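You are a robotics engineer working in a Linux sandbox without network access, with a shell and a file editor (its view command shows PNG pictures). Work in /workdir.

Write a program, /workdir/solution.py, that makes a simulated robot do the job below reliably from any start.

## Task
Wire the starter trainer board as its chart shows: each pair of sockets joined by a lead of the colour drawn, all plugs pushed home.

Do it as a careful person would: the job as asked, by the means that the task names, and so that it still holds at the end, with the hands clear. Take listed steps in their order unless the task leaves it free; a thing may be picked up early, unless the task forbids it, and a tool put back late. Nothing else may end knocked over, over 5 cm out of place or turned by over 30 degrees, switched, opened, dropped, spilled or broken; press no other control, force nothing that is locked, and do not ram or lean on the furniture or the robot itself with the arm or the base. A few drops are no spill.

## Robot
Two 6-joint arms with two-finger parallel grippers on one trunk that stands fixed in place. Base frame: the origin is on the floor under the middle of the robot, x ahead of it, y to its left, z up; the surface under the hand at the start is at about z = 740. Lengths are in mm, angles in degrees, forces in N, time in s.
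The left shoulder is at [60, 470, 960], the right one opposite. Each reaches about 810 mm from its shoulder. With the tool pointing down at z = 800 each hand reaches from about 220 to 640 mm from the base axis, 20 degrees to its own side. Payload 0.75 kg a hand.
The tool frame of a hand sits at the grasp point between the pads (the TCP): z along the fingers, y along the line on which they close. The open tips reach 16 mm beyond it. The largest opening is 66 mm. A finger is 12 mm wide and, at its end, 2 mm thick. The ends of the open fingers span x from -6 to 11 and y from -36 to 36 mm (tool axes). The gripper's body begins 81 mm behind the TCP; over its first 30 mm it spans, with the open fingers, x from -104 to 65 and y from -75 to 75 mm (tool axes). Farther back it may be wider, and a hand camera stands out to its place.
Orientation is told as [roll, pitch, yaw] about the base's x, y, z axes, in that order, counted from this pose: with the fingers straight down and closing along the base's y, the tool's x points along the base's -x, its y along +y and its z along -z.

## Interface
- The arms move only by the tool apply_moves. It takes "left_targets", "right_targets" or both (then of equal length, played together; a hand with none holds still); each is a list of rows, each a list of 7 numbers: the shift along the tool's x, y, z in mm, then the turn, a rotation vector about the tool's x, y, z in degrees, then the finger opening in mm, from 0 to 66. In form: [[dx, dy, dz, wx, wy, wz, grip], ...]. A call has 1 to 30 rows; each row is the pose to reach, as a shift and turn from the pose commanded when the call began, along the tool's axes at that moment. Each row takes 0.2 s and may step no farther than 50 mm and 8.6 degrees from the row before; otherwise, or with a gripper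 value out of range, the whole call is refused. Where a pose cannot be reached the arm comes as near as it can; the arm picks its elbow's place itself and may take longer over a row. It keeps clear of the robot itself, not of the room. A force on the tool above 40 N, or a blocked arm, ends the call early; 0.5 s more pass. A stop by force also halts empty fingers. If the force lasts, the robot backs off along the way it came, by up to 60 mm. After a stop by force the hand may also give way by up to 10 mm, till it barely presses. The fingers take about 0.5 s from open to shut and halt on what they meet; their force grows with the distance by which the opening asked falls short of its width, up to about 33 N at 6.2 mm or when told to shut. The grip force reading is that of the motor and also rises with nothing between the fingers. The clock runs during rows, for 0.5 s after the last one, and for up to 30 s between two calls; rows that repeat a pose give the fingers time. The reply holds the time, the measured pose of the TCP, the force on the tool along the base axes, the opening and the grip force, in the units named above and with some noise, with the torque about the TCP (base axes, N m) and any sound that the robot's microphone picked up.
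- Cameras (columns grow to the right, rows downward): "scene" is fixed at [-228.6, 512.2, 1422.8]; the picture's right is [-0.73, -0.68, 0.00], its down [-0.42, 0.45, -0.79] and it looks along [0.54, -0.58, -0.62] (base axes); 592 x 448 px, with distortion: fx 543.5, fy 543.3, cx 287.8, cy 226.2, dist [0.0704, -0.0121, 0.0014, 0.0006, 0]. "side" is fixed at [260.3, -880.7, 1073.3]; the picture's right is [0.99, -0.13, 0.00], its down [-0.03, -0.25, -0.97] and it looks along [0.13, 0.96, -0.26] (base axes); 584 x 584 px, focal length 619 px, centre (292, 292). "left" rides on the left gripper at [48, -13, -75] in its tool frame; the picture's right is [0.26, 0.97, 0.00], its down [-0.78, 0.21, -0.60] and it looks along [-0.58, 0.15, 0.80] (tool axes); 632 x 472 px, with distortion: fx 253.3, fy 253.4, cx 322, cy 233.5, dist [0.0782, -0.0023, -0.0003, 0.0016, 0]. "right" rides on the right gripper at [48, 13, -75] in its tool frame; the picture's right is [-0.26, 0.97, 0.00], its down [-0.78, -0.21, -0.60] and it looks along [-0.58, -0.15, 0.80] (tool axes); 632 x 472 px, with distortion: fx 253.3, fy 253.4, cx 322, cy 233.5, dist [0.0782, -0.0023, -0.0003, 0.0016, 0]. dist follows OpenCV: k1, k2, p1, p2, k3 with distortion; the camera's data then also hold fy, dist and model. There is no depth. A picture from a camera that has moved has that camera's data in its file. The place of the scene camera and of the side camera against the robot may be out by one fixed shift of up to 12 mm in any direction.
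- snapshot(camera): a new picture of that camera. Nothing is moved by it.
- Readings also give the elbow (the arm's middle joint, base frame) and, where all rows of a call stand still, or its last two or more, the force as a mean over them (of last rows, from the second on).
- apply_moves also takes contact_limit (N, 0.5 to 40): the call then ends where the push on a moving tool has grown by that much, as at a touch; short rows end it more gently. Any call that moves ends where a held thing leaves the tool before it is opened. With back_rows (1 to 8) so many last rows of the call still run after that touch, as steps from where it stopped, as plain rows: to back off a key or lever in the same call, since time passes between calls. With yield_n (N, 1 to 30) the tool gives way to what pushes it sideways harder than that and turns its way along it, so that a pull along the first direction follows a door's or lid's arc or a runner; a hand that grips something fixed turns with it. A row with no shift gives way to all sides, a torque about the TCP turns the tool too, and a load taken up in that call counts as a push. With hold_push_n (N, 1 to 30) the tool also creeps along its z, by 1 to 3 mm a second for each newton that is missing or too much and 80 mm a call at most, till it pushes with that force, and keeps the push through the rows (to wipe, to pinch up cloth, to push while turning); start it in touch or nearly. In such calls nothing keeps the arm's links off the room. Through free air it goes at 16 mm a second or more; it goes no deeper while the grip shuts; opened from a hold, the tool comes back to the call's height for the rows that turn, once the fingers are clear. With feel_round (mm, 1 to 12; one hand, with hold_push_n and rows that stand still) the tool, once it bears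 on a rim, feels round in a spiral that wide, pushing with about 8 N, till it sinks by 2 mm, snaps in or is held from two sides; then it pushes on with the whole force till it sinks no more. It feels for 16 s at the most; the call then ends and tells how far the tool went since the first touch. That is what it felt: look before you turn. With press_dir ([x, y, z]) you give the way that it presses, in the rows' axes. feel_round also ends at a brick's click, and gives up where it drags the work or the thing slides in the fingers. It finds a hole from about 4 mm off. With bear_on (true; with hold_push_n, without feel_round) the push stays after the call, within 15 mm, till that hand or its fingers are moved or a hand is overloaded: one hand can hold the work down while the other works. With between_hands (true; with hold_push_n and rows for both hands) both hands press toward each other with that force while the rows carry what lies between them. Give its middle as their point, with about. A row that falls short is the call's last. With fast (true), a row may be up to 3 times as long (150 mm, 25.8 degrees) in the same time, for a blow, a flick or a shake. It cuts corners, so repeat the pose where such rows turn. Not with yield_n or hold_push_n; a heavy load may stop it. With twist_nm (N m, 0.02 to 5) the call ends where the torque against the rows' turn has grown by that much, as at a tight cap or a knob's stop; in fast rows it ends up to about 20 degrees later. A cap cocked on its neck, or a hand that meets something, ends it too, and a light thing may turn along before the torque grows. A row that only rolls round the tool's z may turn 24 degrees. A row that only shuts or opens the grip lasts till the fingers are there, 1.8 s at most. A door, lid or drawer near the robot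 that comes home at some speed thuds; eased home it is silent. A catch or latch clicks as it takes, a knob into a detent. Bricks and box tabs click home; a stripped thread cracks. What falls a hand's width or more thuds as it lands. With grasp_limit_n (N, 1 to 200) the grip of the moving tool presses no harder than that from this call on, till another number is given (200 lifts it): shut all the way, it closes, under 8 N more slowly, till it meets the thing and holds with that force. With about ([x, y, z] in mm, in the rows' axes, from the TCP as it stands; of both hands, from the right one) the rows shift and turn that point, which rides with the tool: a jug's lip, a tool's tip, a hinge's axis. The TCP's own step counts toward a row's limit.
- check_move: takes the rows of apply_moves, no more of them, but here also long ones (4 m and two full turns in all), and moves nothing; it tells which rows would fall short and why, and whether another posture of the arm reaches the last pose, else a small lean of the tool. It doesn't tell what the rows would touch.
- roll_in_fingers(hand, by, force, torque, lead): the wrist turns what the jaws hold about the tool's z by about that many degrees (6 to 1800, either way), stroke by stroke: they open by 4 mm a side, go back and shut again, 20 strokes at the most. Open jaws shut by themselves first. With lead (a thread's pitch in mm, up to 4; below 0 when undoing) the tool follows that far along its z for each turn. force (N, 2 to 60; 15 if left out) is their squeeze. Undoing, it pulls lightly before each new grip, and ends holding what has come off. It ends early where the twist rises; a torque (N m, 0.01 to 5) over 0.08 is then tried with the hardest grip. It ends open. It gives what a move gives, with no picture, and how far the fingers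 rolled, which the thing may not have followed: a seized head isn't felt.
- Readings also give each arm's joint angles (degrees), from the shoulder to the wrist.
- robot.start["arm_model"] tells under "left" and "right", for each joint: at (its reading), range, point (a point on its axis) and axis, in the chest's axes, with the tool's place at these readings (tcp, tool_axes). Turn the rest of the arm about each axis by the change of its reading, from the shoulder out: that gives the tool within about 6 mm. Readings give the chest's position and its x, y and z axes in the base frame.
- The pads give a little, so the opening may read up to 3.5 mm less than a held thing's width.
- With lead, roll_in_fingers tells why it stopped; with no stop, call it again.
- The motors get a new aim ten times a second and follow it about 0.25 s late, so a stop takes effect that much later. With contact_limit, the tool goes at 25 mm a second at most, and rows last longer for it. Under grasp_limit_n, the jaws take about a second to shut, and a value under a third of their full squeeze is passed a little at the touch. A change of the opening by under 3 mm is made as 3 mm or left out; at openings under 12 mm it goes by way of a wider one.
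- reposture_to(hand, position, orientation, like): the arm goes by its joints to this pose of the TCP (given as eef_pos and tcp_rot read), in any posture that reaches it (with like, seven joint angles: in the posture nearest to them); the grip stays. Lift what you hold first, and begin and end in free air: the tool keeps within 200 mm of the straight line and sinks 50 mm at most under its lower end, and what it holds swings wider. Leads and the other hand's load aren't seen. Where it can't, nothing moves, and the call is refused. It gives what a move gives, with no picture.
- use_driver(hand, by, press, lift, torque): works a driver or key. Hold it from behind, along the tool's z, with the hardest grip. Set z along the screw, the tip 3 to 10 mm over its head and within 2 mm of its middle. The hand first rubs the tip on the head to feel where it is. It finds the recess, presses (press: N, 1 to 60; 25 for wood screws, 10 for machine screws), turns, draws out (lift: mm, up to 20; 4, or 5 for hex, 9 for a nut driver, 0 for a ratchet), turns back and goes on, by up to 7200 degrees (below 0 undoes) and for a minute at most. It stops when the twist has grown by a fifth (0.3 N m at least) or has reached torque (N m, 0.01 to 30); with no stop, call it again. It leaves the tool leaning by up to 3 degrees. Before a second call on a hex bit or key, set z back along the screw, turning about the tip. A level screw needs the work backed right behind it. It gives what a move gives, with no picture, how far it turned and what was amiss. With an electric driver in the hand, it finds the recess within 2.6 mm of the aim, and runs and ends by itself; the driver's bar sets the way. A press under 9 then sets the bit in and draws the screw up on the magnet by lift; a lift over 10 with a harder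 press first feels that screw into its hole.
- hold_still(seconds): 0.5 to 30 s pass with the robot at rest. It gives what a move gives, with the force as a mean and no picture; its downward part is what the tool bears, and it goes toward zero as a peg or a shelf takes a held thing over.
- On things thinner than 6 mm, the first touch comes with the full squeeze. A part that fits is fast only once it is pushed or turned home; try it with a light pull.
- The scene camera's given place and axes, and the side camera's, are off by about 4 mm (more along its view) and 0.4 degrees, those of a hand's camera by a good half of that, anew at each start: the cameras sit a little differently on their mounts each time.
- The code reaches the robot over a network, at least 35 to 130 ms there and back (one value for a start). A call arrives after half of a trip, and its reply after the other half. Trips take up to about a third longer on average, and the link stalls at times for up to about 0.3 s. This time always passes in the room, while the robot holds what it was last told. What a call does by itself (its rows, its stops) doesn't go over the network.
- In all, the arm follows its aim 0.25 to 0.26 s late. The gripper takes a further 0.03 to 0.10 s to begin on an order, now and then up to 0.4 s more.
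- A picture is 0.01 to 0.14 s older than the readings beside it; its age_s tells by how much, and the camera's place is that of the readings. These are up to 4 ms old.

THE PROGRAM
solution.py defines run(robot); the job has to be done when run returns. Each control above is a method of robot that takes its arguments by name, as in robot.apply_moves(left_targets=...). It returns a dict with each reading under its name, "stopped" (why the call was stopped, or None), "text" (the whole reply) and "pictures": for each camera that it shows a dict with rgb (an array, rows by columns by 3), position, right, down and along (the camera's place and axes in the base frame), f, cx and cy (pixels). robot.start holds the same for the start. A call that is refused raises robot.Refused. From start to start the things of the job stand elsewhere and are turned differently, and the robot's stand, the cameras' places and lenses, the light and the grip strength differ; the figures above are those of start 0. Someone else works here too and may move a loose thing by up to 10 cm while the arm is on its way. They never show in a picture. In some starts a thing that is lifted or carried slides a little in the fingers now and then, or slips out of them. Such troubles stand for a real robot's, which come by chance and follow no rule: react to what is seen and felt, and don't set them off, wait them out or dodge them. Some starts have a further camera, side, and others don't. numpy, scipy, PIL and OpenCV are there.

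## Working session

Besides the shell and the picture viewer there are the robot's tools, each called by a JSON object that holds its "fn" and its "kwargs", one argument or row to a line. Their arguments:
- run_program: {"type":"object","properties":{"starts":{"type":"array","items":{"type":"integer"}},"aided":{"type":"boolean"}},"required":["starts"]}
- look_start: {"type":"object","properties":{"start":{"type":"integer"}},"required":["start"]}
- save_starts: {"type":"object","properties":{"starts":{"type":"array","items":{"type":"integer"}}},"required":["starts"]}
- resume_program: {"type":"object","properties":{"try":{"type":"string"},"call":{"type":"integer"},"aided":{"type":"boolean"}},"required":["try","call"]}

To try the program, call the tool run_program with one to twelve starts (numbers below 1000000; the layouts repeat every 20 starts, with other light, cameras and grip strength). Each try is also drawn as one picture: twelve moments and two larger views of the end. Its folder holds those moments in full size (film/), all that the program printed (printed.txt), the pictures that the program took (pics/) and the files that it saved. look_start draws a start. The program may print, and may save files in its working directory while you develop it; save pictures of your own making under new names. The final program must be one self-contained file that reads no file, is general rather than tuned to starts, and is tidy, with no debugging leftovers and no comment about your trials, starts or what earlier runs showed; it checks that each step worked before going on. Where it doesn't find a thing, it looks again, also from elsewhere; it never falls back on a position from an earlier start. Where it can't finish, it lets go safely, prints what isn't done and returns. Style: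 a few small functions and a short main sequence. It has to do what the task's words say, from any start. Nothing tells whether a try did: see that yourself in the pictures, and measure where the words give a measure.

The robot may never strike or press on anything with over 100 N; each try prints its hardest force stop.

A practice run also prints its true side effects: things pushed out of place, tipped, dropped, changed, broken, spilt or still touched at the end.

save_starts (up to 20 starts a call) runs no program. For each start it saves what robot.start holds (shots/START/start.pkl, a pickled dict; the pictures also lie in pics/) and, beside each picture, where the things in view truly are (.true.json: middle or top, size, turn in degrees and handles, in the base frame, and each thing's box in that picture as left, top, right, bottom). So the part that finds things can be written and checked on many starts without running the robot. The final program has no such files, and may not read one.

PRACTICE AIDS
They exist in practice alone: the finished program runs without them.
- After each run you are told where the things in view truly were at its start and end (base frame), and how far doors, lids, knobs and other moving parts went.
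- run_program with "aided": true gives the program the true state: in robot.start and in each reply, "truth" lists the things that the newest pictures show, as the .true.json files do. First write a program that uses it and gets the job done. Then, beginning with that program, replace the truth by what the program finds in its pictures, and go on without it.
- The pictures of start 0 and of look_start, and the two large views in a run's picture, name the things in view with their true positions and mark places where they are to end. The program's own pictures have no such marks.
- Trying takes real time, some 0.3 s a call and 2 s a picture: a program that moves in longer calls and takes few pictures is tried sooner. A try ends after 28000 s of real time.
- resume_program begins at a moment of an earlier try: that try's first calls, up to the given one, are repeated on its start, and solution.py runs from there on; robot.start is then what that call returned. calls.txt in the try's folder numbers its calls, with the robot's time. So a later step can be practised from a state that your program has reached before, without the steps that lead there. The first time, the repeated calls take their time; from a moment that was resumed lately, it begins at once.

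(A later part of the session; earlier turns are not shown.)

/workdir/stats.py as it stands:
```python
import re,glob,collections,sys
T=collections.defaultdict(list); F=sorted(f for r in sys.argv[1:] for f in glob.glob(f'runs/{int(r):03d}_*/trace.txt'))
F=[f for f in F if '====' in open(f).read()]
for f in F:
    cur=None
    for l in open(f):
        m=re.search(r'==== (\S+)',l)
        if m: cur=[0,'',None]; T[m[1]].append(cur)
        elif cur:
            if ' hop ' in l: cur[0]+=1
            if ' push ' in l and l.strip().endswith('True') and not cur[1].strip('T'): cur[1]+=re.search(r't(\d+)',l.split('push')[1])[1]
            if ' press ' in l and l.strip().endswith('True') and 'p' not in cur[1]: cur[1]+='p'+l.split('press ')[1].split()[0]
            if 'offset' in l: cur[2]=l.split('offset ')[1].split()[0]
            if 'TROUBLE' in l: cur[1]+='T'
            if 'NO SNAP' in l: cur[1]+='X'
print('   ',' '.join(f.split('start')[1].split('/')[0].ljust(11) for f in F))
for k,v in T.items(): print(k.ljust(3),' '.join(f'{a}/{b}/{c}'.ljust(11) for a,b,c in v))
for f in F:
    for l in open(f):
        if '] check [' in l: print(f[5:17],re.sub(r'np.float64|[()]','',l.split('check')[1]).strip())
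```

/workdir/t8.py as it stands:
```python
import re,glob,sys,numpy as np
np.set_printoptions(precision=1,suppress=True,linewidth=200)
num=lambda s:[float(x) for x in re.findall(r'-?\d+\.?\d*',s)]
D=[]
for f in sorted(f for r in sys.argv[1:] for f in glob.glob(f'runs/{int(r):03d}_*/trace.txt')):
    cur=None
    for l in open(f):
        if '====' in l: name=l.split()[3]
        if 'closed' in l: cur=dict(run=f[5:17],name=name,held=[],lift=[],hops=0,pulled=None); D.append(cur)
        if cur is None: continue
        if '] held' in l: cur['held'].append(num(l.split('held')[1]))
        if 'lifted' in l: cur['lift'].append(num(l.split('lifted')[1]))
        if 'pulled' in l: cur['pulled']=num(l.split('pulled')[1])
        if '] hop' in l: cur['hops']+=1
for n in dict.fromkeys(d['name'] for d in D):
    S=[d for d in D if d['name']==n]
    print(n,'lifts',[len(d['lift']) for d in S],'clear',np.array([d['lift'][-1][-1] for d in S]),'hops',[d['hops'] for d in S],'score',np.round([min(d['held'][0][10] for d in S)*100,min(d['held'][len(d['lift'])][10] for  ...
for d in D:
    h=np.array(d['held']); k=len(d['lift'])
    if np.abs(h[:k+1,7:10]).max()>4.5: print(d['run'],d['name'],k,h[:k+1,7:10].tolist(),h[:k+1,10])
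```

{"fn": "run_program", "kwargs": {
  "starts": [707,530,710,711,712,713,714,715,716,717]
}}

```text
start 707: the program ran to its end; ended at 1033 s after 718 calls; force stops 0; side effects: none; picture: runs/059_start707/film.png
truly, at the start (base frame, mm): red patch lead middle [237.0, 323.0, 750.0]; red banana plug middle [219.0, 220.0, 769.0], turned -180.0 degrees; red banana plug middle [255.0, 220.0, 769.0], turned 180.0 degrees; red patch lead middle [309.0, 323.0, 750.0]; red banana plug middle [291.0, 220.0, 769.0], turned -180.0 degrees; red banana plug middle [327.0, 220.0, 769.0], turned 180.0 degrees; blue patch lead middle [381.0, 323.0, 750.0]; blue banana plug middle [363.0, 220.0, 769.0], turned -180.0 degrees; blue banana plug middle [399.0, 220.0, 769.0], turned 180.0 degrees; green patch lead middle [453.0, 323.0, 750.0]; green banana plug middle [435.0, 220.0, 769.0], turned -180.0 degrees; green banana plug middle [471.0, 220.0, 769.0], turned 180.0 degrees; yellow patch lead middle [237.0, -323.0, 750.0]; yellow banana plug middle [219.0, -220.0, 769.0], turned 0.0 degrees; yellow banana plug middle [255.0, -220.0, 769.0], turned 0.0 degrees; yellow patch lead middle [309.0, -323.0, 750.0]
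truly, at the end (base frame, mm): red patch lead middle [286.0, 113.0, 765.0]; red banana plug middle [374.0, 18.0, 785.0], turned -99.0 degrees; red banana plug middle [374.0, 148.0, 785.0], turned -139.0 degrees; red patch lead middle [286.0, 28.0, 775.0]; red banana plug middle [374.0, -38.0, 785.0], turned -73.0 degrees; red banana plug middle [374.0, 120.0, 785.0], turned -33.0 degrees; blue patch lead middle [358.0, 183.0, 784.0]; blue banana plug middle [270.0, 125.0, 785.0], turned 160.0 degrees; blue banana plug middle [374.0, 92.0, 785.0], turned -153.0 degrees; green patch lead middle [372.0, 128.0, 781.0]; green banana plug middle [270.0, 95.0, 785.0], turned 115.0 degrees; green banana plug middle [374.0, -10.0, 785.0], turned 150.0 degrees; yellow patch lead middle [267.0, -123.0, 765.0]; yellow banana plug middle [270.0, -15.0, 785.0], turned -31.0 degrees; yellow banana plug middle [374.0, -66.0, 785.0], turned -46.0 degrees; yellow patch lead middle [299.0, -208.0, 770.0]

start 530: the program ran to its end; ended at 1042 s after 768 calls; force stops 0; side effects: none; picture: runs/059_start530/film.png
truly, at the start (base frame, mm): red patch lead middle [237.0, 323.0, 750.0]; red banana plug middle [219.0, 220.0, 769.0], turned 180.0 degrees; red banana plug middle [255.0, 220.0, 769.0], turned 180.0 degrees; red patch lead middle [309.0, 323.0, 750.0]; red banana plug middle [291.0, 220.0, 769.0], turned 180.0 degrees; red banana plug middle [327.0, 220.0, 769.0], turned 180.0 degrees; blue patch lead middle [381.0, 323.0, 750.0]; blue banana plug middle [363.0, 220.0, 769.0], turned 180.0 degrees; blue banana plug middle [399.0, 220.0, 769.0], turned 180.0 degrees; green patch lead middle [453.0, 323.0, 750.0]; green banana plug middle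 [435.0, 220.0, 769.0], turned 180.0 degrees; green banana plug middle [471.0, 220.0, 769.0], turned 180.0 degrees; yellow patch lead middle [237.0, -323.0, 750.0]; yellow banana plug middle [219.0, -220.0, 769.0], turned 0.0 degrees; yellow banana plug middle [255.0, -220.0, 769.0], turned 0.0 degrees; yellow patch lead middle [309.0, -323.0, 750.0]
truly, at the end (base frame, mm): red patch lead middle [290.0, 115.0, 765.0]; red banana plug middle [374.0, 18.0, 785.0], turned -100.0 degrees; red banana plug middle [374.0, 148.0, 785.0], turned -152.0 degrees; red patch lead middle [287.0, 28.0, 775.0]; red banana plug middle [374.0, -38.0, 785.0], turned -73.0 degrees; red banana plug middle [374.0, 120.0, 785.0], turned -32.0 degrees; blue patch lead middle [357.0, 183.0, 787.0]; blue banana plug middle [270.0, 125.0, 785.0], turned 160.0 degrees; blue banana plug middle [374.0, 92.0, 785.0], turned -152.0 degrees; green patch lead middle [372.0, 128.0, 783.0]; green banana plug middle [270.0, 95.0, 785.0], turned 120.0 degrees; green banana plug middle [374.0, -10.0, 785.0], turned 150.0 degrees; yellow patch lead middle [271.0, -127.0, 766.0]; yellow banana plug middle [270.0, -15.0, 785.0], turned -18.0 degrees; yellow banana plug middle [374.0, -66.0, 785.0], turned -45.0 degrees; yellow patch lead middle [298.0, -208.0, 770.0]

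start 710: the program ran to its end; ended at 1096 s after 787 calls; force stops 0; side effects: none; picture: runs/059_start710/film.png
truly, at the start (base frame, mm): red patch lead middle [237.0, 323.0, 750.0]; red banana plug middle [219.0, 220.0, 769.0], turned -180.0 degrees; red banana plug middle [255.0, 220.0, 769.0], turned 180.0 degrees; red patch lead middle [309.0, 323.0, 750.0]; red banana plug middle [291.0, 220.0, 769.0], turned -180.0 degrees; red banana plug middle [327.0, 220.0, 769.0], turned 180.0 degrees; blue patch lead middle [381.0, 323.0, 750.0]; blue banana plug middle [363.0, 220.0, 769.0], turned -180.0 degrees; blue banana plug middle [399.0, 220.0, 769.0], turned 180.0 degrees; green patch lead middle [453.0, 323.0, 750.0]; green banana plug middle [435.0, 220.0, 769.0], turned -180.0 degrees; green banana plug middle [471.0, 220.0, 769.0], turned 180.0 degrees; yellow patch lead middle [237.0, -323.0, 750.0]; yellow banana plug middle [219.0, -220.0, 769.0], turned 0.0 degrees; yellow banana plug middle [255.0, -220.0, 769.0], turned 0.0 degrees; yellow patch lead middle [309.0, -323.0, 750.0]
truly, at the end (base frame, mm): red patch lead middle [286.0, 113.0, 765.0]; red banana plug middle [374.0, 18.0, 785.0], turned -100.0 degrees; red banana plug middle [374.0, 148.0, 785.0], turned -140.0 degrees; red patch lead middle [286.0, 28.0, 775.0]; red banana plug middle [374.0, -38.0, 785.0], turned -72.0 degrees; red banana plug middle [374.0, 120.0, 785.0], turned -34.0 degrees; blue patch lead middle [360.0, 180.0, 785.0]; blue banana plug middle [270.0, 125.0, 785.0], turned 156.0 degrees; blue banana plug middle [374.0, 92.0, 785.0], turned -153.0 degrees; green patch lead middle [373.0, 128.0, 782.0]; green banana plug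 middle [270.0, 95.0, 785.0], turned 121.0 degrees; green banana plug middle [374.0, -10.0, 785.0], turned 150.0 degrees; yellow patch lead middle [270.0, -126.0, 766.0]; yellow banana plug middle [270.0, -15.0, 785.0], turned -19.0 degrees; yellow banana plug middle [374.0, -66.0, 785.0], turned -46.0 degrees; yellow patch lead middle [298.0, -208.0, 770.0]
278 ('NO SNAP',)

start 711: the program ran to its end; ended at 1010 s after 768 calls; force stops 0; side effects: none; picture: runs/059_start711/film.png
truly, at the start (base frame, mm): red patch lead middle [237.0, 323.0, 750.0]; red banana plug middle [219.0, 220.0, 769.0], turned 180.0 degrees; red banana plug middle [255.0, 220.0, 769.0], turned 180.0 degrees; red patch lead middle [309.0, 323.0, 750.0]; red banana plug middle [291.0, 220.0, 769.0], turned 180.0 degrees; red banana plug middle [327.0, 220.0, 769.0], turned 180.0 degrees; blue patch lead middle [381.0, 323.0, 750.0]; blue banana plug middle [363.0, 220.0, 769.0], turned 180.0 degrees; blue banana plug middle [399.0, 220.0, 769.0], turned 180.0 degrees; green patch lead middle [453.0, 323.0, 750.0]; green banana plug middle [435.0, 220.0, 769.0], turned 180.0 degrees; green banana plug middle [471.0, 220.0, 769.0], turned 180.0 degrees; yellow patch lead middle [237.0, -323.0, 750.0]; yellow banana plug middle [219.0, -220.0, 769.0], turned 0.0 degrees; yellow banana plug middle [255.0, -220.0, 769.0], turned 0.0 degrees; yellow patch lead middle [309.0, -323.0, 750.0]
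truly, at the end (base frame, mm): red patch lead middle [282.0, 110.0, 766.0]; red banana plug middle [374.0, 18.0, 785.0], turned -104.0 degrees; red banana plug middle [374.0, 148.0, 785.0], turned -126.0 degrees; red patch lead middle [287.0, 29.0, 775.0]; red banana plug middle [374.0, -38.0, 785.0], turned -74.0 degrees; red banana plug middle [374.0, 120.0, 785.0], turned -32.0 degrees; blue patch lead middle [358.0, 188.0, 780.0]; blue banana plug middle [270.0, 125.0, 785.0], turned 158.0 degrees; blue banana plug middle [374.0, 92.0, 785.0], turned -153.0 degrees; green patch lead middle [369.0, 129.0, 777.0]; green banana plug middle [270.0, 95.0, 785.0], turned 123.0 degrees; green banana plug middle [374.0, -10.0, 785.0], turned 150.0 degrees; yellow patch lead middle [260.0, -117.0, 766.0]; yellow banana plug middle [270.0, -15.0, 785.0], turned -45.0 degrees; yellow banana plug middle [374.0, -66.0, 785.0], turned -46.0 degrees; yellow patch lead middle [299.0, -207.0, 770.0]
303 ('NO SNAP',)

start 712: the program ran to its end; ended at 1035 s after 741 calls; force stops 0; side effects: none; picture: runs/059_start712/film.png
truly, at the start (base frame, mm): red patch lead middle [237.0, 323.0, 750.0]; red banana plug middle [219.0, 220.0, 769.0], turned -180.0 degrees; red banana plug middle [255.0, 220.0, 769.0], turned 180.0 degrees; red patch lead middle [309.0, 323.0, 750.0]; red banana plug middle [291.0, 220.0, 769.0], turned -180.0 degrees; red banana plug middle [327.0, 220.0, 769.0], turned 180.0 degrees; blue patch lead middle [381.0, 323.0, 750.0]; blue banana plug middle [363.0, 220.0, 769.0], turned -180.0 degrees; blue banana plug middle [399.0, 220.0, 769.0], turned 180.0 degrees; green patch lead middle [453.0, 323.0, 750.0];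 green banana plug middle [435.0, 220.0, 769.0], turned -180.0 degrees; green banana plug middle [471.0, 220.0, 769.0], turned 180.0 degrees; yellow patch lead middle [237.0, -323.0, 750.0]; yellow banana plug middle [219.0, -220.0, 769.0], turned 0.0 degrees; yellow banana plug middle [255.0, -220.0, 769.0], turned 0.0 degrees; yellow patch lead middle [309.0, -323.0, 750.0]
truly, at the end (base frame, mm): red patch lead middle [282.0, 109.0, 766.0]; red banana plug middle [374.0, 18.0, 785.0], turned -99.0 degrees; red banana plug middle [374.0, 148.0, 785.0], turned -128.0 degrees; red patch lead middle [283.0, 30.0, 775.0]; red banana plug middle [374.0, -38.0, 785.0], turned -73.0 degrees; red banana plug middle [374.0, 120.0, 785.0], turned -44.0 degrees; blue patch lead middle [357.0, 188.0, 783.0]; blue banana plug middle [270.0, 125.0, 785.0], turned 160.0 degrees; blue banana plug middle [374.0, 92.0, 785.0], turned -152.0 degrees; green patch lead middle [368.0, 130.0, 779.0]; green banana plug middle [270.0, 95.0, 785.0], turned 122.0 degrees; green banana plug middle [374.0, -10.0, 785.0], turned 151.0 degrees; yellow patch lead middle [268.0, -125.0, 765.0]; yellow banana plug middle [270.0, -15.0, 785.0], turned -25.0 degrees; yellow banana plug middle [374.0, -66.0, 785.0], turned -46.0 degrees; yellow patch lead middle [298.0, -208.0, 770.0]
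255 ('NO SNAP',)

start 713: the program ran to its end; ended at 958 s after 723 calls; force stops 0; side effects: none; picture: runs/059_start713/film.png
truly, at the start (base frame, mm): red patch lead middle [237.0, 323.0, 750.0]; red banana plug middle [219.0, 220.0, 769.0], turned 180.0 degrees; red banana plug middle [255.0, 220.0, 769.0], turned 180.0 degrees; red patch lead middle [309.0, 323.0, 750.0]; red banana plug middle [291.0, 220.0, 769.0], turned 180.0 degrees; red banana plug middle [327.0, 220.0, 769.0], turned 180.0 degrees; blue patch lead middle [381.0, 323.0, 750.0]; blue banana plug middle [363.0, 220.0, 769.0], turned 180.0 degrees; blue banana plug middle [399.0, 220.0, 769.0], turned 180.0 degrees; green patch lead middle [453.0, 323.0, 750.0]; green banana plug middle [435.0, 220.0, 769.0], turned 180.0 degrees; green banana plug middle [471.0, 220.0, 769.0], turned 180.0 degrees; yellow patch lead middle [237.0, -323.0, 750.0]; yellow banana plug middle [219.0, -220.0, 769.0], turned 0.0 degrees; yellow banana plug middle [255.0, -220.0, 769.0], turned 0.0 degrees; yellow patch lead middle [309.0, -323.0, 750.0]
truly, at the end (base frame, mm): red patch lead middle [285.0, 113.0, 766.0]; red banana plug middle [374.0, 18.0, 785.0], turned -103.0 degrees; red banana plug middle [374.0, 148.0, 785.0], turned -138.0 degrees; red patch lead middle [289.0, 28.0, 775.0]; red banana plug middle [374.0, -38.0, 785.0], turned -75.0 degrees; red banana plug middle [374.0, 120.0, 785.0], turned -27.0 degrees; blue patch lead middle [360.0, 179.0, 785.0]; blue banana plug middle [270.0, 125.0, 785.0], turned 157.0 degrees; blue banana plug middle [374.0, 92.0, 785.0], turned -153.0 degrees; green patch lead middle [371.0, 129.0, 784.0]; green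 banana plug middle [270.0, 95.0, 785.0], turned 121.0 degrees; green banana plug middle [374.0, -10.0, 785.0], turned 151.0 degrees; yellow patch lead middle [264.0, -122.0, 765.0]; yellow banana plug middle [270.0, -15.0, 785.0], turned -34.0 degrees; yellow banana plug middle [374.0, -66.0, 785.0], turned -48.0 degrees; yellow patch lead middle [298.0, -208.0, 770.0]

start 714: the program ran to its end; ended at 1029 s after 757 calls; force stops 0; side effects: none; picture: runs/059_start714/film.png
truly, at the start (base frame, mm): red patch lead middle [237.0, 323.0, 750.0]; red banana plug middle [219.0, 220.0, 769.0], turned -180.0 degrees; red banana plug middle [255.0, 220.0, 769.0], turned 180.0 degrees; red patch lead middle [309.0, 323.0, 750.0]; red banana plug middle [291.0, 220.0, 769.0], turned -180.0 degrees; red banana plug middle [327.0, 220.0, 769.0], turned 180.0 degrees; blue patch lead middle [381.0, 323.0, 750.0]; blue banana plug middle [363.0, 220.0, 769.0], turned -180.0 degrees; blue banana plug middle [399.0, 220.0, 769.0], turned 180.0 degrees; green patch lead middle [453.0, 323.0, 750.0]; green banana plug middle [435.0, 220.0, 769.0], turned -180.0 degrees; green banana plug middle [471.0, 220.0, 769.0], turned 180.0 degrees; yellow patch lead middle [237.0, -323.0, 750.0]; yellow banana plug middle [219.0, -220.0, 769.0], turned 0.0 degrees; yellow banana plug middle [255.0, -220.0, 769.0], turned 0.0 degrees; yellow patch lead middle [309.0, -323.0, 750.0]
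truly, at the end (base frame, mm): red patch lead middle [286.0, 111.0, 766.0]; red banana plug middle [374.0, 18.0, 785.0], turned -92.0 degrees; red banana plug middle [374.0, 148.0, 785.0], turned -139.0 degrees; red patch lead middle [285.0, 29.0, 775.0]; red banana plug middle [374.0, -38.0, 785.0], turned -75.0 degrees; red banana plug middle [374.0, 120.0, 785.0], turned -36.0 degrees; blue patch lead middle [359.0, 185.0, 786.0]; blue banana plug middle [270.0, 125.0, 785.0], turned 159.0 degrees; blue banana plug middle [374.0, 92.0, 785.0], turned -153.0 degrees; green patch lead middle [370.0, 130.0, 783.0]; green banana plug middle [270.0, 95.0, 785.0], turned 120.0 degrees; green banana plug middle [374.0, -10.0, 785.0], turned 150.0 degrees; yellow patch lead middle [269.0, -125.0, 766.0]; yellow banana plug middle [270.0, -15.0, 785.0], turned -21.0 degrees; yellow banana plug middle [374.0, -66.0, 785.0], turned -47.0 degrees; yellow patch lead middle [300.0, -209.0, 770.0]

start 715: the program ran to its end; ended at 1058 s after 760 calls; force stops 0; side effects: none; picture: runs/059_start715/film.png
truly, at the start (base frame, mm): red patch lead middle [237.0, 323.0, 750.0]; red banana plug middle [219.0, 220.0, 769.0], turned 180.0 degrees; red banana plug middle [255.0, 220.0, 769.0], turned 180.0 degrees; red patch lead middle [309.0, 323.0, 750.0]; red banana plug middle [291.0, 220.0, 769.0], turned 180.0 degrees; red banana plug middle [327.0, 220.0, 769.0], turned 180.0 degrees; blue patch lead middle [381.0, 323.0, 750.0]; blue banana plug middle [363.0, 220.0, 769.0], turned 180.0 degrees; blue banana plug middle [399.0, 220.0, 769.0], turned 180.0 degrees; green patch lead middle [453.0, 323.0, 750.0]; green banana plug middle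 [435.0, 220.0, 769.0], turned 180.0 degrees; green banana plug middle [471.0, 220.0, 769.0], turned 180.0 degrees; yellow patch lead middle [237.0, -323.0, 750.0]; yellow banana plug middle [219.0, -220.0, 769.0], turned 0.0 degrees; yellow banana plug middle [255.0, -220.0, 769.0], turned 0.0 degrees; yellow patch lead middle [309.0, -323.0, 750.0]
truly, at the end (base frame, mm): red patch lead middle [286.0, 110.0, 766.0]; red banana plug middle [374.0, 18.0, 785.0], turned -86.0 degrees; red banana plug middle [374.0, 148.0, 785.0], turned -140.0 degrees; red patch lead middle [287.0, 28.0, 776.0]; red banana plug middle [374.0, -38.0, 785.0], turned -74.0 degrees; red banana plug middle [374.0, 120.0, 785.0], turned -32.0 degrees; blue patch lead middle [357.0, 184.0, 782.0]; blue banana plug middle [270.0, 125.0, 785.0], turned 160.0 degrees; blue banana plug middle [374.0, 92.0, 785.0], turned -153.0 degrees; green patch lead middle [367.0, 130.0, 780.0]; green banana plug middle [270.0, 95.0, 785.0], turned 121.0 degrees; green banana plug middle [374.0, -10.0, 785.0], turned 152.0 degrees; yellow patch lead middle [270.0, -125.0, 765.0]; yellow banana plug middle [270.0, -15.0, 785.0], turned -27.0 degrees; yellow banana plug middle [374.0, -66.0, 785.0], turned -45.0 degrees; yellow patch lead middle [298.0, -207.0, 771.0]

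start 716: the program ran to its end; ended at 1051 s after 746 calls; force stops 0; side effects: none; picture: runs/059_start716/film.png
truly, at the start (base frame, mm): red patch lead middle [237.0, 323.0, 750.0]; red banana plug middle [219.0, 220.0, 769.0], turned -180.0 degrees; red banana plug middle [255.0, 220.0, 769.0], turned 180.0 degrees; red patch lead middle [309.0, 323.0, 750.0]; red banana plug middle [291.0, 220.0, 769.0], turned -180.0 degrees; red banana plug middle [327.0, 220.0, 769.0], turned 180.0 degrees; blue patch lead middle [381.0, 323.0, 750.0]; blue banana plug middle [363.0, 220.0, 769.0], turned -180.0 degrees; blue banana plug middle [399.0, 220.0, 769.0], turned 180.0 degrees; green patch lead middle [453.0, 323.0, 750.0]; green banana plug middle [435.0, 220.0, 769.0], turned -180.0 degrees; green banana plug middle [471.0, 220.0, 769.0], turned 180.0 degrees; yellow patch lead middle [237.0, -323.0, 750.0]; yellow banana plug middle [219.0, -220.0, 769.0], turned 0.0 degrees; yellow banana plug middle [255.0, -220.0, 769.0], turned 0.0 degrees; yellow patch lead middle [309.0, -323.0, 750.0]
truly, at the end (base frame, mm): red patch lead middle [281.0, 109.0, 766.0]; red banana plug middle [374.0, 18.0, 785.0], turned -103.0 degrees; red banana plug middle [374.0, 148.0, 785.0], turned -125.0 degrees; red patch lead middle [282.0, 29.0, 776.0]; red banana plug middle [374.0, -38.0, 785.0], turned -72.0 degrees; red banana plug middle [374.0, 120.0, 785.0], turned -49.0 degrees; blue patch lead middle [356.0, 190.0, 782.0]; blue banana plug middle [270.0, 125.0, 785.0], turned 160.0 degrees; blue banana plug middle [374.0, 92.0, 785.0], turned -151.0 degrees; green patch lead middle [368.0, 130.0, 778.0]; green banana plug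 middle [270.0, 95.0, 785.0], turned 122.0 degrees; green banana plug middle [374.0, -10.0, 785.0], turned 154.0 degrees; yellow patch lead middle [271.0, -127.0, 766.0]; yellow banana plug middle [270.0, -15.0, 785.0], turned -21.0 degrees; yellow banana plug middle [374.0, -66.0, 785.0], turned -47.0 degrees; yellow patch lead middle [299.0, -209.0, 770.0]

start 717: the program ran to its end; ended at 1033 s after 735 calls; force stops 0; side effects: none; picture: runs/059_start717/film.png
truly, at the start (base frame, mm): red patch lead middle [237.0, 323.0, 750.0]; red banana plug middle [219.0, 220.0, 769.0], turned 180.0 degrees; red banana plug middle [255.0, 220.0, 769.0], turned 180.0 degrees; red patch lead middle [309.0, 323.0, 750.0]; red banana plug middle [291.0, 220.0, 769.0], turned 180.0 degrees; red banana plug middle [327.0, 220.0, 769.0], turned 180.0 degrees; blue patch lead middle [381.0, 323.0, 750.0]; blue banana plug middle [363.0, 220.0, 769.0], turned 180.0 degrees; blue banana plug middle [399.0, 220.0, 769.0], turned 180.0 degrees; green patch lead middle [453.0, 323.0, 750.0]; green banana plug middle [435.0, 220.0, 769.0], turned 180.0 degrees; green banana plug middle [471.0, 220.0, 769.0], turned 180.0 degrees; yellow patch lead middle [237.0, -323.0, 750.0]; yellow banana plug middle [219.0, -220.0, 769.0], turned 0.0 degrees; yellow banana plug middle [255.0, -220.0, 769.0], turned 0.0 degrees; yellow patch lead middle [309.0, -323.0, 750.0]
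truly, at the end (base frame, mm): red patch lead middle [286.0, 113.0, 765.0]; red banana plug middle [374.0, 18.0, 785.0], turned -100.0 degrees; red banana plug middle [374.0, 148.0, 785.0], turned -141.0 degrees; red patch lead middle [285.0, 28.0, 775.0]; red banana plug middle [374.0, -38.0, 785.0], turned -72.0 degrees; red banana plug middle [374.0, 120.0, 785.0], turned -37.0 degrees; blue patch lead middle [359.0, 182.0, 783.0]; blue banana plug middle [270.0, 125.0, 785.0], turned 159.0 degrees; blue banana plug middle [374.0, 92.0, 785.0], turned -152.0 degrees; green patch lead middle [372.0, 128.0, 781.0]; green banana plug middle [270.0, 95.0, 785.0], turned 120.0 degrees; green banana plug middle [374.0, -10.0, 785.0], turned 150.0 degrees; yellow patch lead middle [266.0, -123.0, 765.0]; yellow banana plug middle [270.0, -15.0, 785.0], turned -28.0 degrees; yellow banana plug middle [374.0, -66.0, 785.0], turned -47.0 degrees; yellow patch lead middle [298.0, -209.0, 770.0]
```

```bash
cd /workdir && python t8.py 59 | cut -c1-200; python stats.py 59 | tail -25 | cut -c1-200; for s in 710 711 712; do grep -B12 -A14 "NO SNAP" runs/059_start$s/trace.txt | grep -E "====|push|press|hop|locate" | cut -c1-130; done
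```

```text
1 lifts [1, 1, 1, 1, 1, 1, 1, 1, 1, 1] clear [7.3 6.8 6.2 7.4 5.7 7.2 7.1 6.2 6.7 5.5] hops [1, 1, 1, 1, 1, 1, 1, 1, 1, 1] score [37. 30.]
96 lifts [1, 1, 1, 1, 1, 1, 1, 1, 1, 1] clear [8.7 7.8 7.9 6.8 7.6 6.6 7.3 6.9 7.8 7.3] hops [2, 1, 1, 1, 1, 1, 1, 1, 1, 1] score [43. 46.]
4 lifts [1, 1, 1, 1, 1, 1, 1, 1, 1, 1] clear [8.5 5.6 7.7 8.8 8.5 6.3 8.5 4.8 7.4 6.8] hops [2, 1, 1, 2, 2, 1, 1, 1, 2, 1] score [31. 27.]
A1 lifts [1, 1, 1, 1, 1, 1, 1, 1, 1, 1] clear [9.2 6.7 6.3 7.5 6.9 5.8 5.5 5.7 6.1 6.1] hops [1, 1, 1, 1, 1, 1, 1, 1, 1, 1] score [43. 37.]
0B lifts [1, 1, 1, 1, 1, 1, 1, 1, 1, 1] clear [5.3 2.8 3.7 4.8 3.3 2.6 2.2 5.5 5.5 5.6] hops [1, 1, 2, 1, 1, 1, 1, 1, 1, 1] score [42. 46.]
A2 lifts [1, 1, 1, 2, 2, 3, 3, 3, 3, 1] clear [ 6.8  4.3  6.  10.6  1.7  5.1  3.5  2.1  4.1  4.6] hops [1, 1, 2, 3, 1, 1, 1, 1, 1, 1] score [39. 50.]
3 lifts [1, 1, 1, 1, 1, 1, 1, 1, 1, 1] clear [6.9 6.3 8.4 7.5 6.2 7.2 6.7 6.6 7.6 6.4] hops [1, 1, 1, 1, 1, 1, 1, 1, 1, 1] score [32. 33.]
2 lifts [1, 1, 1, 1, 1, 1, 1, 1, 1, 1] clear [4.9 4.2 7.4 7.2 6.  5.4 4.2 6.3 4.9 5.8] hops [1, 1, 1, 1, 1, 1, 1, 1, 1, 1] score [27. 36.]
97 lifts [1, 1, 1, 1, 1, 1, 1, 1, 1, 1] clear [7.5 7.2 6.6 7.8 7.4 7.  7.8 4.2 4.5 7. ] hops [1, 1, 1, 1, 1, 1, 1, 1, 1, 1] score [36. 42.]
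+A lifts [1, 1, 1, 1, 1, 1, 1, 1, 1, 1] clear [8.4 7.8 7.3 8.  7.4 7.4 8.5 7.6 5.1 7.6] hops [1, 1, 1, 1, 1, 1, 1, 1, 1, 2] score [40. 46.]
95 lifts [1, 1, 1, 1, 1, 1, 1, 1, 1, 1] clear [6.6 5.2 5.8 5.7 6.  6.1 7.1 5.8 4.1 5.6] hops [1, 1, 1, 1, 1, 1, 1, 1, 1, 1] score [38. 43.]
+B lifts [1, 1, 1, 1, 1, 1, 1, 1, 1, 1] clear [7.5 5.2 7.7 4.7 5.8 5.7 7.1 5.4 4.5 6.3] hops [1, 1, 1, 1, 1, 1, 1, 1, 1, 1] score [46. 44.]
X2 lifts [1, 1, 1, 1, 1, 1, 1, 1, 1, 1] clear [7.7 6.7 7.  6.  6.1 5.9 8.2 3.7 3.9 6.9] hops [1, 1, 1, 1, 1, 1, 2, 1, 1, 1] score [41. 36.]
0A lifts [1, 1, 1, 1, 1, 1, 1, 1, 1, 1] clear [5.4 4.  5.7 5.5 6.4 5.4 6.9 4.8 3.8 6. ] hops [1, 1, 1, 1, 1, 2, 1, 1, 1, 2] score [38. 42.]
X1 lifts [1, 1, 1, 1, 1, 1, 1, 1, 1, 1] clear [4.9 3.1 4.8 5.1 4.4 6.7 6.5 3.9 3.5 6. ] hops [1, 1, 1, 2, 1, 1, 1, 1, 1, 1] score [33. 42.]
98 lifts [1, 1, 1, 1, 1, 1, 1, 1, 1, 1] clear [5.3 1.2 1.4 4.3 3.1 4.5 4.2 2.3 4.5 4.7] hops [1, 1, 1, 1, 1, 1, 1, 1, 1, 1] score [45. 39.]
059_start711 4 1 [[0.15, 0.23, 0.04], [5.56, 1.12, -2.19]] [0.3 0.3]
059_start715 A2 3 [[-4.33, 1.44, 1.86], [-8.21, -1.54, 1.1], [4.31, 1.12, 0.18], [2.19, -0.52, -0.19]] [0.6 0.6 0.6 0.6]
059_start716 4 1 [[0.09, 0.61, 0.18], [5.76, 0.41, -2.41]] [0.3 0.3]
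96  2/18p6/-45  1/26p6/-45  1/18p6/-45  1/18p6/-45  1/18p6/-45  1/20p6/-45  1/18p6/-45  1/20p6/-45  1/23p6/-45  1/18p6/-45 
4   2/20p6/45   1/18p6/45   1/18p6/45   2/16p6/45   2/18p6/45   1/16p6/45   1/18p6/45   1/20p6/45   2/16p6/45   1/18p6/45  
A1  1/20p6/-45  1/18p6/-45  1/23p6/-45  1/18p6/-45  1/20p6/-45  1/16p6/-45  1/18p6/-45  1/23p6/-45  1/16p6/-45  1/18p6/-45 
0B  1/23p6/90   1/16p6/60   2/Xp6/90    1/20p6/90   1/Xp24/90   1/16p6/60   1/16p6/60   1/16p6/60   1/16p6/60   1/16p6/60  
A2  1/20p6/120  1/18p6/120  2/26p6/120  3/Xp24/90   1/20p6/90   1/18p6/90   1/20p6/90   1/18p6/90   1/20p6/90   1/16p6/120 
3   1/18p6/45   1/16p6/45   1/18p6/45   1/20p6/45   1/16p6/45   1/16p6/45   1/18p6/45   1/16p6/45   1/16p6/45   1/18p6/45  
2   1/18p6/-45  1/18p6/-45  1/16p6/-45  1/12p6/-45  1/16p6/-45  1/16p6/-45  1/16p6/-45  1/16p6/-45  1/16p6/-45  1/12p6/-45 
97  1/18p6/-60  1/23p6/-60  1/18p6/-90  1/23p6/-60  1/16p6/-60  1/20p6/-60  1/16p6/-90  1/18p6/-45  1/18p6/-90  1/16p6/-60 
+A  1/18p6/-90  1/16p6/-90  1/16p6/-90  1/16p6/-90  1/18p6/-90  1/16p6/-90  1/16p6/-90  1/16p6/-90  1/16p6/-90  2/16p6/-90 
95  1/18p6/-45  1/16p6/-45  1/18p6/-45  1/16p6/-45  1/18p6/-45  1/23p6/-45  1/16p6/-45  1/18p6/-45  1/16p6/-45  1/18p6/-45 
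+B  1/20p6/-120 1/23p6/-120 1/23p6/-120 1/20p6/-120 1/18p6/-120 1/23p6/-120 1/18p6/-120 1/16p6/-120 1/18p6/-120 1/16p6/-120
X2  1/18p6/45   1/20p6/45   1/23p6/45   1/18p6/45   1/18p6/45   1/20p6/45   2/16p6/45   1/16p6/45   1/20p6/45   1/18p6/45  
0A  1/16p6/-45  1/16p6/-45  1/18p6/-45  1/16p6/-45  1/16p6/-45  2/18p6/-45  1/16p6/-45  1/16p6/-45  1/16p6/-45  2/16p6/-45 
X1  1/18p6/45   1/16p6/60   1/16p6/45   2/16p6/45   1/18p6/45   1/18p6/45   1/16p6/45   1/18p6/45   1/18p6/45   1/18p6/45  
98  1/18p6/45   1/16p6/45   1/20p6/45   1/16p6/45   1/23p6/45   1/18p6/45   1/23p6/45   1/18p6/45   1/20p6/45   1/20p6/45  
059_start530 [0.76, 0.56, 0.7, 0.61, 0.53, 0.61, 0.72, 0.76, 0.67, 0.7, 0.67, 0.74, 0.69, 0.61, 0.75, 0.58]
059_start707 [0.74, 0.53, 0.64, 0.59, 0.56, 0.6, 0.71, 0.76, 0.63, 0.71, 0.64, 0.73, 0.71, 0.56, 0.71, 0.65]
059_start710 [0.75, 0.61, 0.72, 0.62, 0.47, 0.66, 0.69, 0.75, 0.63, 0.62, 0.62, 0.7, 0.65, 0.53, 0.67, 0.67]
059_start711 [0.74, 0.62, 0.65, 0.64, 0.51, 0.64, 0.68, 0.74, 0.63, 0.64, 0.63, 0.71, 0.7, 0.59, 0.71, 0.64]
059_start712 [0.76, 0.65, 0.71, 0.65, 0.55, 0.71, 0.71, 0.75, 0.66, 0.7, 0.66, 0.73, 0.67, 0.56, 0.73, 0.65]
059_start713 [0.73, 0.6, 0.68, 0.64, 0.53, 0.64, 0.7, 0.76, 0.65, 0.69, 0.66, 0.74, 0.7, 0.58, 0.71, 0.66]
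059_start714 [0.79, 0.66, 0.72, 0.68, 0.61, 0.68, 0.72, 0.8, 0.71, 0.76, 0.7, 0.76, 0.71, 0.57, 0.76, 0.71]
059_start715 [0.8, 0.54, 0.72, 0.68, 0.55, 0.64, 0.73, 0.77, 0.71, 0.73, 0.7, 0.72, 0.67, 0.58, 0.75, 0.7]
059_start716 [0.76, 0.66, 0.64, 0.62, 0.56, 0.67, 0.68, 0.76, 0.67, 0.76, 0.66, 0.76, 0.74, 0.58, 0.73, 0.66]
059_start717 [0.77, 0.65, 0.72, 0.68, 0.59, 0.74, 0.72, 0.78, 0.68, 0.7, 0.66, 0.72, 0.73, 0.59, 0.75, 0.66]
[264 365s] hop 0 ring 0 pushed [ 0.01 -2.18 -2.78]
[272 373s] hop 0 ring 0 pushed [ 0.72 -1.4  -3.62]
[273 374s] push t12 [ 0.54 -2.26 -8.54] [-3.8, -10.0, 15.3] 33.2 False
[274 377s] push t16 [ 0.46 -2.54 -9.51] [12.4, 22.9, 10.7] 33.2 False
[275 379s] push t18 [  0.5   -2.24 -10.81] [13.8, 24.1, 11.3] 32.6 False
[276 382s] push t20 [  0.68  -2.51 -12.  ] [11.4, 18.8, 11.1] 32.7 False
[277 385s] push t23 [  0.64  -2.56 -13.54] [12.1, 22.3, 15.1] 33.3 False
[278 387s] push t26 [ -0.06  -4.08 -22.01] [9.1, 14.8, 12.2] 33.2 False
[286 402s] locate [377.09  70.21 809.68] [ 0.1  -0.11  0.99] foot [-1.93  1.44  0.03] boot -90 score 0.40
[292 409s] press 6 [-1.1   0.75  0.24] [6.9, -8.7, 9.6] True
[293 410s] press 6 [-0.28  0.26  0.15] [-7.9, 9.9, 11.0] True
[294 411s] press 12 [-0.08  0.37 -0.76] [-9.1, 11.3, 18.2] True
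[295 412s] press 16 [ 0.02  0.37 -0.76] [0.1, 2.0, 26.3] True
[296 413s] press 20 [-0.29  0.76 -0.96] [-0.8, 1.9, 28.6] True
[297 415s] ==== A2 right blue
[301 423s] locate [ 440.56 -214.7   791.98] [-0.06 -0.05  1.  ] foot [ 0.39 -2.12  0.08] boot -90 score 0.83
[304 427s] locate [ 440.04 -211.38  791.87] [-0.03 -0.09  1.  ] foot [-1.07  2.23  0.01] boot 63 score 0.56
[291 381s] hop 0 ring 0 pushed [-0.64 -1.11 -2.41]
[297 387s] hop 0 ring 0 pushed [-0.65 -0.55 -6.15]
[298 388s] push t12 [ 0.86 -1.22 -9.16] [6.8, 4.0, 13.7] 23.5 False
[299 391s] push t16 [  1.73  -1.65 -11.56] [-1.1, -2.7, 16.2] 23.6 False
[300 393s] push t18 [  1.61  -1.23 -13.26] [-1.9, -2.2, 15.9] 23.9 False
[301 396s] push t20 [  1.41  -1.12 -14.66] [-1.0, -2.5, 18.8] 24.2 False
[302 398s] push t23 [  1.03  -1.92 -16.86] [-0.8, -2.6, 19.7] 24.4 False
[303 401s] push t26 [  1.09  -3.53 -20.41] [-0.3, -2.6, 20.7] 24.1 False
[309 409s] locate [ 376.53 -144.    810.05] [ 0.02 -0.04  1.  ] foot [ 0.36 -0.08  0.07] boot -90 score 0.44
[312 412s] press 6 [-0.24  0.88  2.67] [-1.2, -0.9, 11.5] False
[313 413s] press 6 [-0.53  0.58  2.65] [-7.6, -7.0, 9.4] False
[314 414s] press 12 [-0.13  0.58  2.66] [0.8, 1.8, 19.5] False
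[315 415s] press 16 [0.08 0.68 2.47] [0.9, 2.2, 21.5] False
[316 416s] press 20 [-1.23  0.79  0.04] [0.5, 0.9, 21.0] False
[317 417s] press 24 [-1.43  1.   -1.26] [0.4, 2.8, 28.1] True
[318 418s] press 24 [-1.22  1.39 -1.35] [-0.4, 2.7, 29.1] True
[319 420s] ==== 3 right yellow
[321 422s] locate [ 365.02 -218.72  792.04] [-0.01  0.02  1.  ] foot [ 1.44 -0.51  0.05] boot -90 score 0.59
[324 425s] locate [ 365.05 -218.91  792.07] [ 0.   -0.01  1.  ] foot [1.02 0.25 0.07] boot -93 score 0.50
[249 337s] hop 0 ring 0 pushed [-0.26 -1.14 -4.66]
[250 338s] push t12 [-0.65 -1.9  -8.3 ] [0.4, -0.2, 13.6] 33.0 False
[251 341s] push t16 [-0.36 -1.69 -9.81] [-2.8, -5.3, 20.0] 33.4 False
[252 344s] push t18 [ -0.03  -1.61 -11.39] [-1.3, -3.0, 20.6] 32.9 False
[253 346s] push t20 [ -0.45  -1.4  -12.4 ] [-6.7, -11.3, 21.2] 32.7 False
[254 349s] push t23 [ -0.8   -2.43 -14.58] [-1.7, -2.4, 22.4] 32.9 False
[255 352s] push t26 [ -0.74  -2.59 -17.22] [-2.2, -4.7, 25.0] 33.0 False
[263 368s] locate [375.64  66.78 809.81] [ 0.07 -0.08  0.99] foot [-1.9   1.76 -0.03] boot -90 score 0.51
[269 375s] press 6 [-0.94  0.69  0.67] [-11.0, 13.4, 13.5] False
[270 376s] press 6 [-0.84  0.59  0.67] [-11.2, 13.8, 13.7] False
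[271 377s] press 12 [-0.66  0.7   0.65] [-9.8, 11.7, 18.5] False
[272 378s] press 16 [-0.56  0.7   0.55] [-4.5, 5.5, 26.3] False
[273 379s] press 20 [-0.75  1.1  -0.63] [-8.9, 11.6, 21.1] False
[274 380s] press 24 [-0.64  1.51 -2.81] [5.5, -6.8, 36.6] True
[275 381s] press 24 [-0.85  1.7  -2.82] [7.2, -10.6, 33.9] True
[276 383s] ==== A2 right blue
[280 391s] locate [ 441.19 -219.49  792.  ] [-0.02 -0.04  1.  ] foot [ 2.29 -2.2   0.03] boot -90 score 0.84
[283 394s] locate [ 441.56 -219.17  791.38] [ 0.04 -0.12  0.99] foot [ 0.93  0.62 -0.38] boot -18 score 0.59
```

```bash
cd /workdir && for s in 711 713 714 715 716; do echo $s; awk '/==== A2/,/SNAP/' runs/059_start$s/trace.txt | grep -E "locate|closed|held|lifted|pulled" | tail -n +2 | cut -d']' -f2- | cut -c1-130; done; echo; for s in 617 618 619; do echo $s; awk '/==== A2/,/SNAP/' runs/048_start$s/trace.txt | grep -E "locate|lifted|pulled" | tail -n +2 | cut -d']' -f2- | cut -c1-130; done
```

```text
711
 locate [ 440.41 -221.2   791.54] [ 0.04 -0.13  0.99] foot [ 1.27  1.31 -0.18] boot -18 score 0.57
 closed 10.7 [-0.35 -0.04  0.17]
 held 10.7 [ 0.54 -0.72  0.47] tip [ 7.58  0.09 45.92] [-4.3   0.09  1.32] score 0.55
 lifted 22 [-0.23 -3.7  11.34] [5.0, 1.6, -16.1] [ 0.15  0.08 -4.88]
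 held 10.7 [ 0.61 -0.61  0.55] tip [ 7.05 -0.1  46.09] [-0.53 -0.19  0.17] score 0.55
 lifted 28 [-1.38  0.37 26.78] [-0.9, -0.8, -6.1] [-0.35  5.19 10.59]
 pulled 0 [19.18 -8.59 35.55] [-10.5, -5.1, 0.9]
 held 10.7 [ 0.71 -0.63  0.62] tip [ 8.38  0.67 45.96] [ 1.33  0.77 -0.13] score 0.63
 held 10.7 [ 0.7  -0.44  0.65] tip [ 8.27  0.34 46.02] [-0.11 -0.33  0.06] score 0.60
 held 10.7 [ 0.79 -0.41  0.72] tip [ 7.49 -0.1  46.23] [-0.78 -0.45  0.21] score 0.63
713
 locate [ 440.46 -225.88  791.24] [ 0.07 -0.13  0.99] foot [ 0.99  0.52 -0.43] boot -18 score 0.60
 closed 10.6 [-0.68 -0.59 -0.01]
 held 10.6 [-0.14 -0.32  0.56] tip [ 6.55  0.04 46.07] [-4.39  0.04  1.37] score 0.54
 lifted 22 [ 0.15 -3.38 11.7 ] [7.2, 2.7, -18.6] [-0.02  0.69 -4.58]
 held 10.6 [ 0.23 -0.31  0.81] tip [ 4.75  0.42 46.58] [-1.8   0.37  0.51] score 0.53
 lifted 28 [ 2.06 -6.74 16.81] [15.1, 0.6, -17.4] [ 2.18 -0.84  0.46]
 held 10.6 [ 0.25 -0.32  0.85] tip [ 4.68  0.37 46.63] [-0.07 -0.04  0.05] score 0.53
 lifted 34 [ 4.22 -7.4  21.48] [19.6, 3.0, -20.3] [ 4.43 -1.58  5.08]
 pulled 0 [20.89 -6.93 41.08] [-0.1, 0.2, -6.4]
 held 10.3 [ 0.15 -0.21  0.82] tip [ 6.24  0.59 46.41] [ 1.55  0.22 -0.22] score 0.57
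714
 locate [ 435.87 -224.78  791.22] [ 0.06 -0.13  0.99] foot [ 0.33  0.05 -0.46] boot -18 score 0.67
 closed 10.7 [ 0.03  0.57 -1.55]
 held 10.7 [ 0.58 -0.14 -1.25] tip [ 8.4   0.28 44.08] [-3.43  0.28  1.28] score 0.58
 lifted 22 [-0.34 -2.98 11.2 ] [7.6, 2.3, -17.5] [-0.11  0.01 -5.2 ]
 held 10.7 [ 0.89 -0.19 -1.06] tip [ 7.22  0.75 44.5 ] [-1.18  0.48  0.42] score 0.62
 lifted 28 [ 2.33 -5.76 16.72] [10.7, -1.0, -18.4] [ 2.74 -1.55  0.2 ]
 held 10.7 [ 0.93 -0.25 -1.01] tip [ 7.22  0.49 44.56] [ 0.   -0.26  0.06] score 0.63
 lifted 34 [ 4.04 -6.53 20.12] [16.2, 0.6, -20.6] [ 4.5  -2.56  3.52]
 pulled 0 [21.03 -5.82 38.31] [-1.0, 0.8, -7.1]
 held 10.7 [ 0.9  -0.22 -1.03] tip [ 8.24  0.77 44.37] [ 1.03  0.29 -0.18] score 0.65
715
 locate [ 434.98 -227.49  791.05] [ 0.07 -0.16  0.99] foot [ 0.98 -0.25 -0.51] boot -18 score 0.61
 closed 10.5 [-0.33  0.39 -2.63]
 held 10.5 [ 0.28  0.29 -1.79] tip [ 6.83  1.44 43.73] [-4.33  1.44  1.86] score 0.57
 lifted 22 [ 0.15 -3.13 10.35] [5.0, 1.2, -17.1] [-0.27  1.27 -6.38]
 held 10.5 [ 1.4   0.11 -1.09] tip [-1.38 -0.1  44.82] [-8.21 -1.54  1.1 ] score 0.56
 lifted 28 [-0.37 -5.71 13.31] [13.4, 2.8, -18.8] [ 2.99  5.6  -2.61]
 held 10.4 [ 1.46  0.37 -0.97] tip [ 2.93  1.03 45.  ] [4.31 1.12 0.18] score 0.57
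 lifted 34 [ 2.08 -9.39 19.17] [16.7, 2.8, -20.2] [ 3.35 -1.71  2.08]
 pulled 0 [19.16 -7.03 40.12] [1.5, 1.4, -5.1]
 held 10.5 [ 1.29  0.49 -1.03] tip [ 5.12  0.51 44.81] [ 2.19 -0.52 -0.19] score 0.59
716
 locate [ 433.17 -225.85  791.44] [ 0.06 -0.14  0.99] foot [ 2.1   0.77 -0.21] boot -18 score 0.56
 closed 10.5 [-0.83 -0.09 -2.15]
 held 10.5 [-0.02 -0.31 -1.18] tip [ 7.03  0.95 44.26] [-3.61  0.95  1.73] score 0.47
 lifted 22 [ 0.38 -3.06 11.28] [4.6, 1.4, -18.4] [-0.32  0.69 -5.51]
 held 10.5 [ 0.8  -0.39 -0.61] tip [ 4.12  0.8  45.26] [-2.91 -0.15  1.  ] score 0.47
 lifted 28 [ 2.4  -8.37 17.03] [4.3, -0.7, -9.9] [ 2.86 -2.17 -0.08]
 held 10.5 [ 0.94 -0.26 -0.45] tip [ 4.    0.64 45.44] [-0.12 -0.15  0.18] score 0.49
 lifted 34 [ 4.71 -8.54 21.34] [14.0, 0.1, -21.6] [ 5.33 -2.2   4.08]
 pulled 0 [20.55 -7.53 42.  ] [-2.3, -0.2, -6.7]
 held 10.5 [ 0.3  -0.04 -0.83] tip [ 8.3   0.3  44.47] [ 4.29 -0.34 -0.97] score 0.50

617
 locate [ 434.95 -226.31  791.35] [-0.01 -0.12  0.99] foot [-2.66  0.34 -0.43] boot 66 score 0.50
 lifted 22 [ 2.12 -1.57 20.39] [-0.9, -0.1, -6.6] [ 1.98 -0.25  5.46]
 pulled 0 [ 9.93 16.3  32.87] [-12.0, -5.2, 1.3]
618
 locate [ 438.66 -228.14  791.25] [ 0.08 -0.15  0.99] foot [ 1.72  0.61 -0.34] boot -17 score 0.63
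 lifted 22 [ 3.83 -5.05 16.71] [3.9, -0.5, -12.9] [ 2.35 -1.74  1.4 ]
 pulled 0 [23.32 -9.78 27.69] [-9.9, -3.4, 0.6]
619
 locate [ 439.63 -226.88  791.35] [ 0.07 -0.13  0.99] foot [ 0.29  0.9  -0.31] boot -21 score 0.63
 lifted 22 [ 4.89 -6.75 18.57] [3.0, 0.0, -13.5] [ 3.08 -4.06  3.72]
 pulled 0 [ 21.08 -13.5   26.37] [-10.9, -3.4, 2.0]
```

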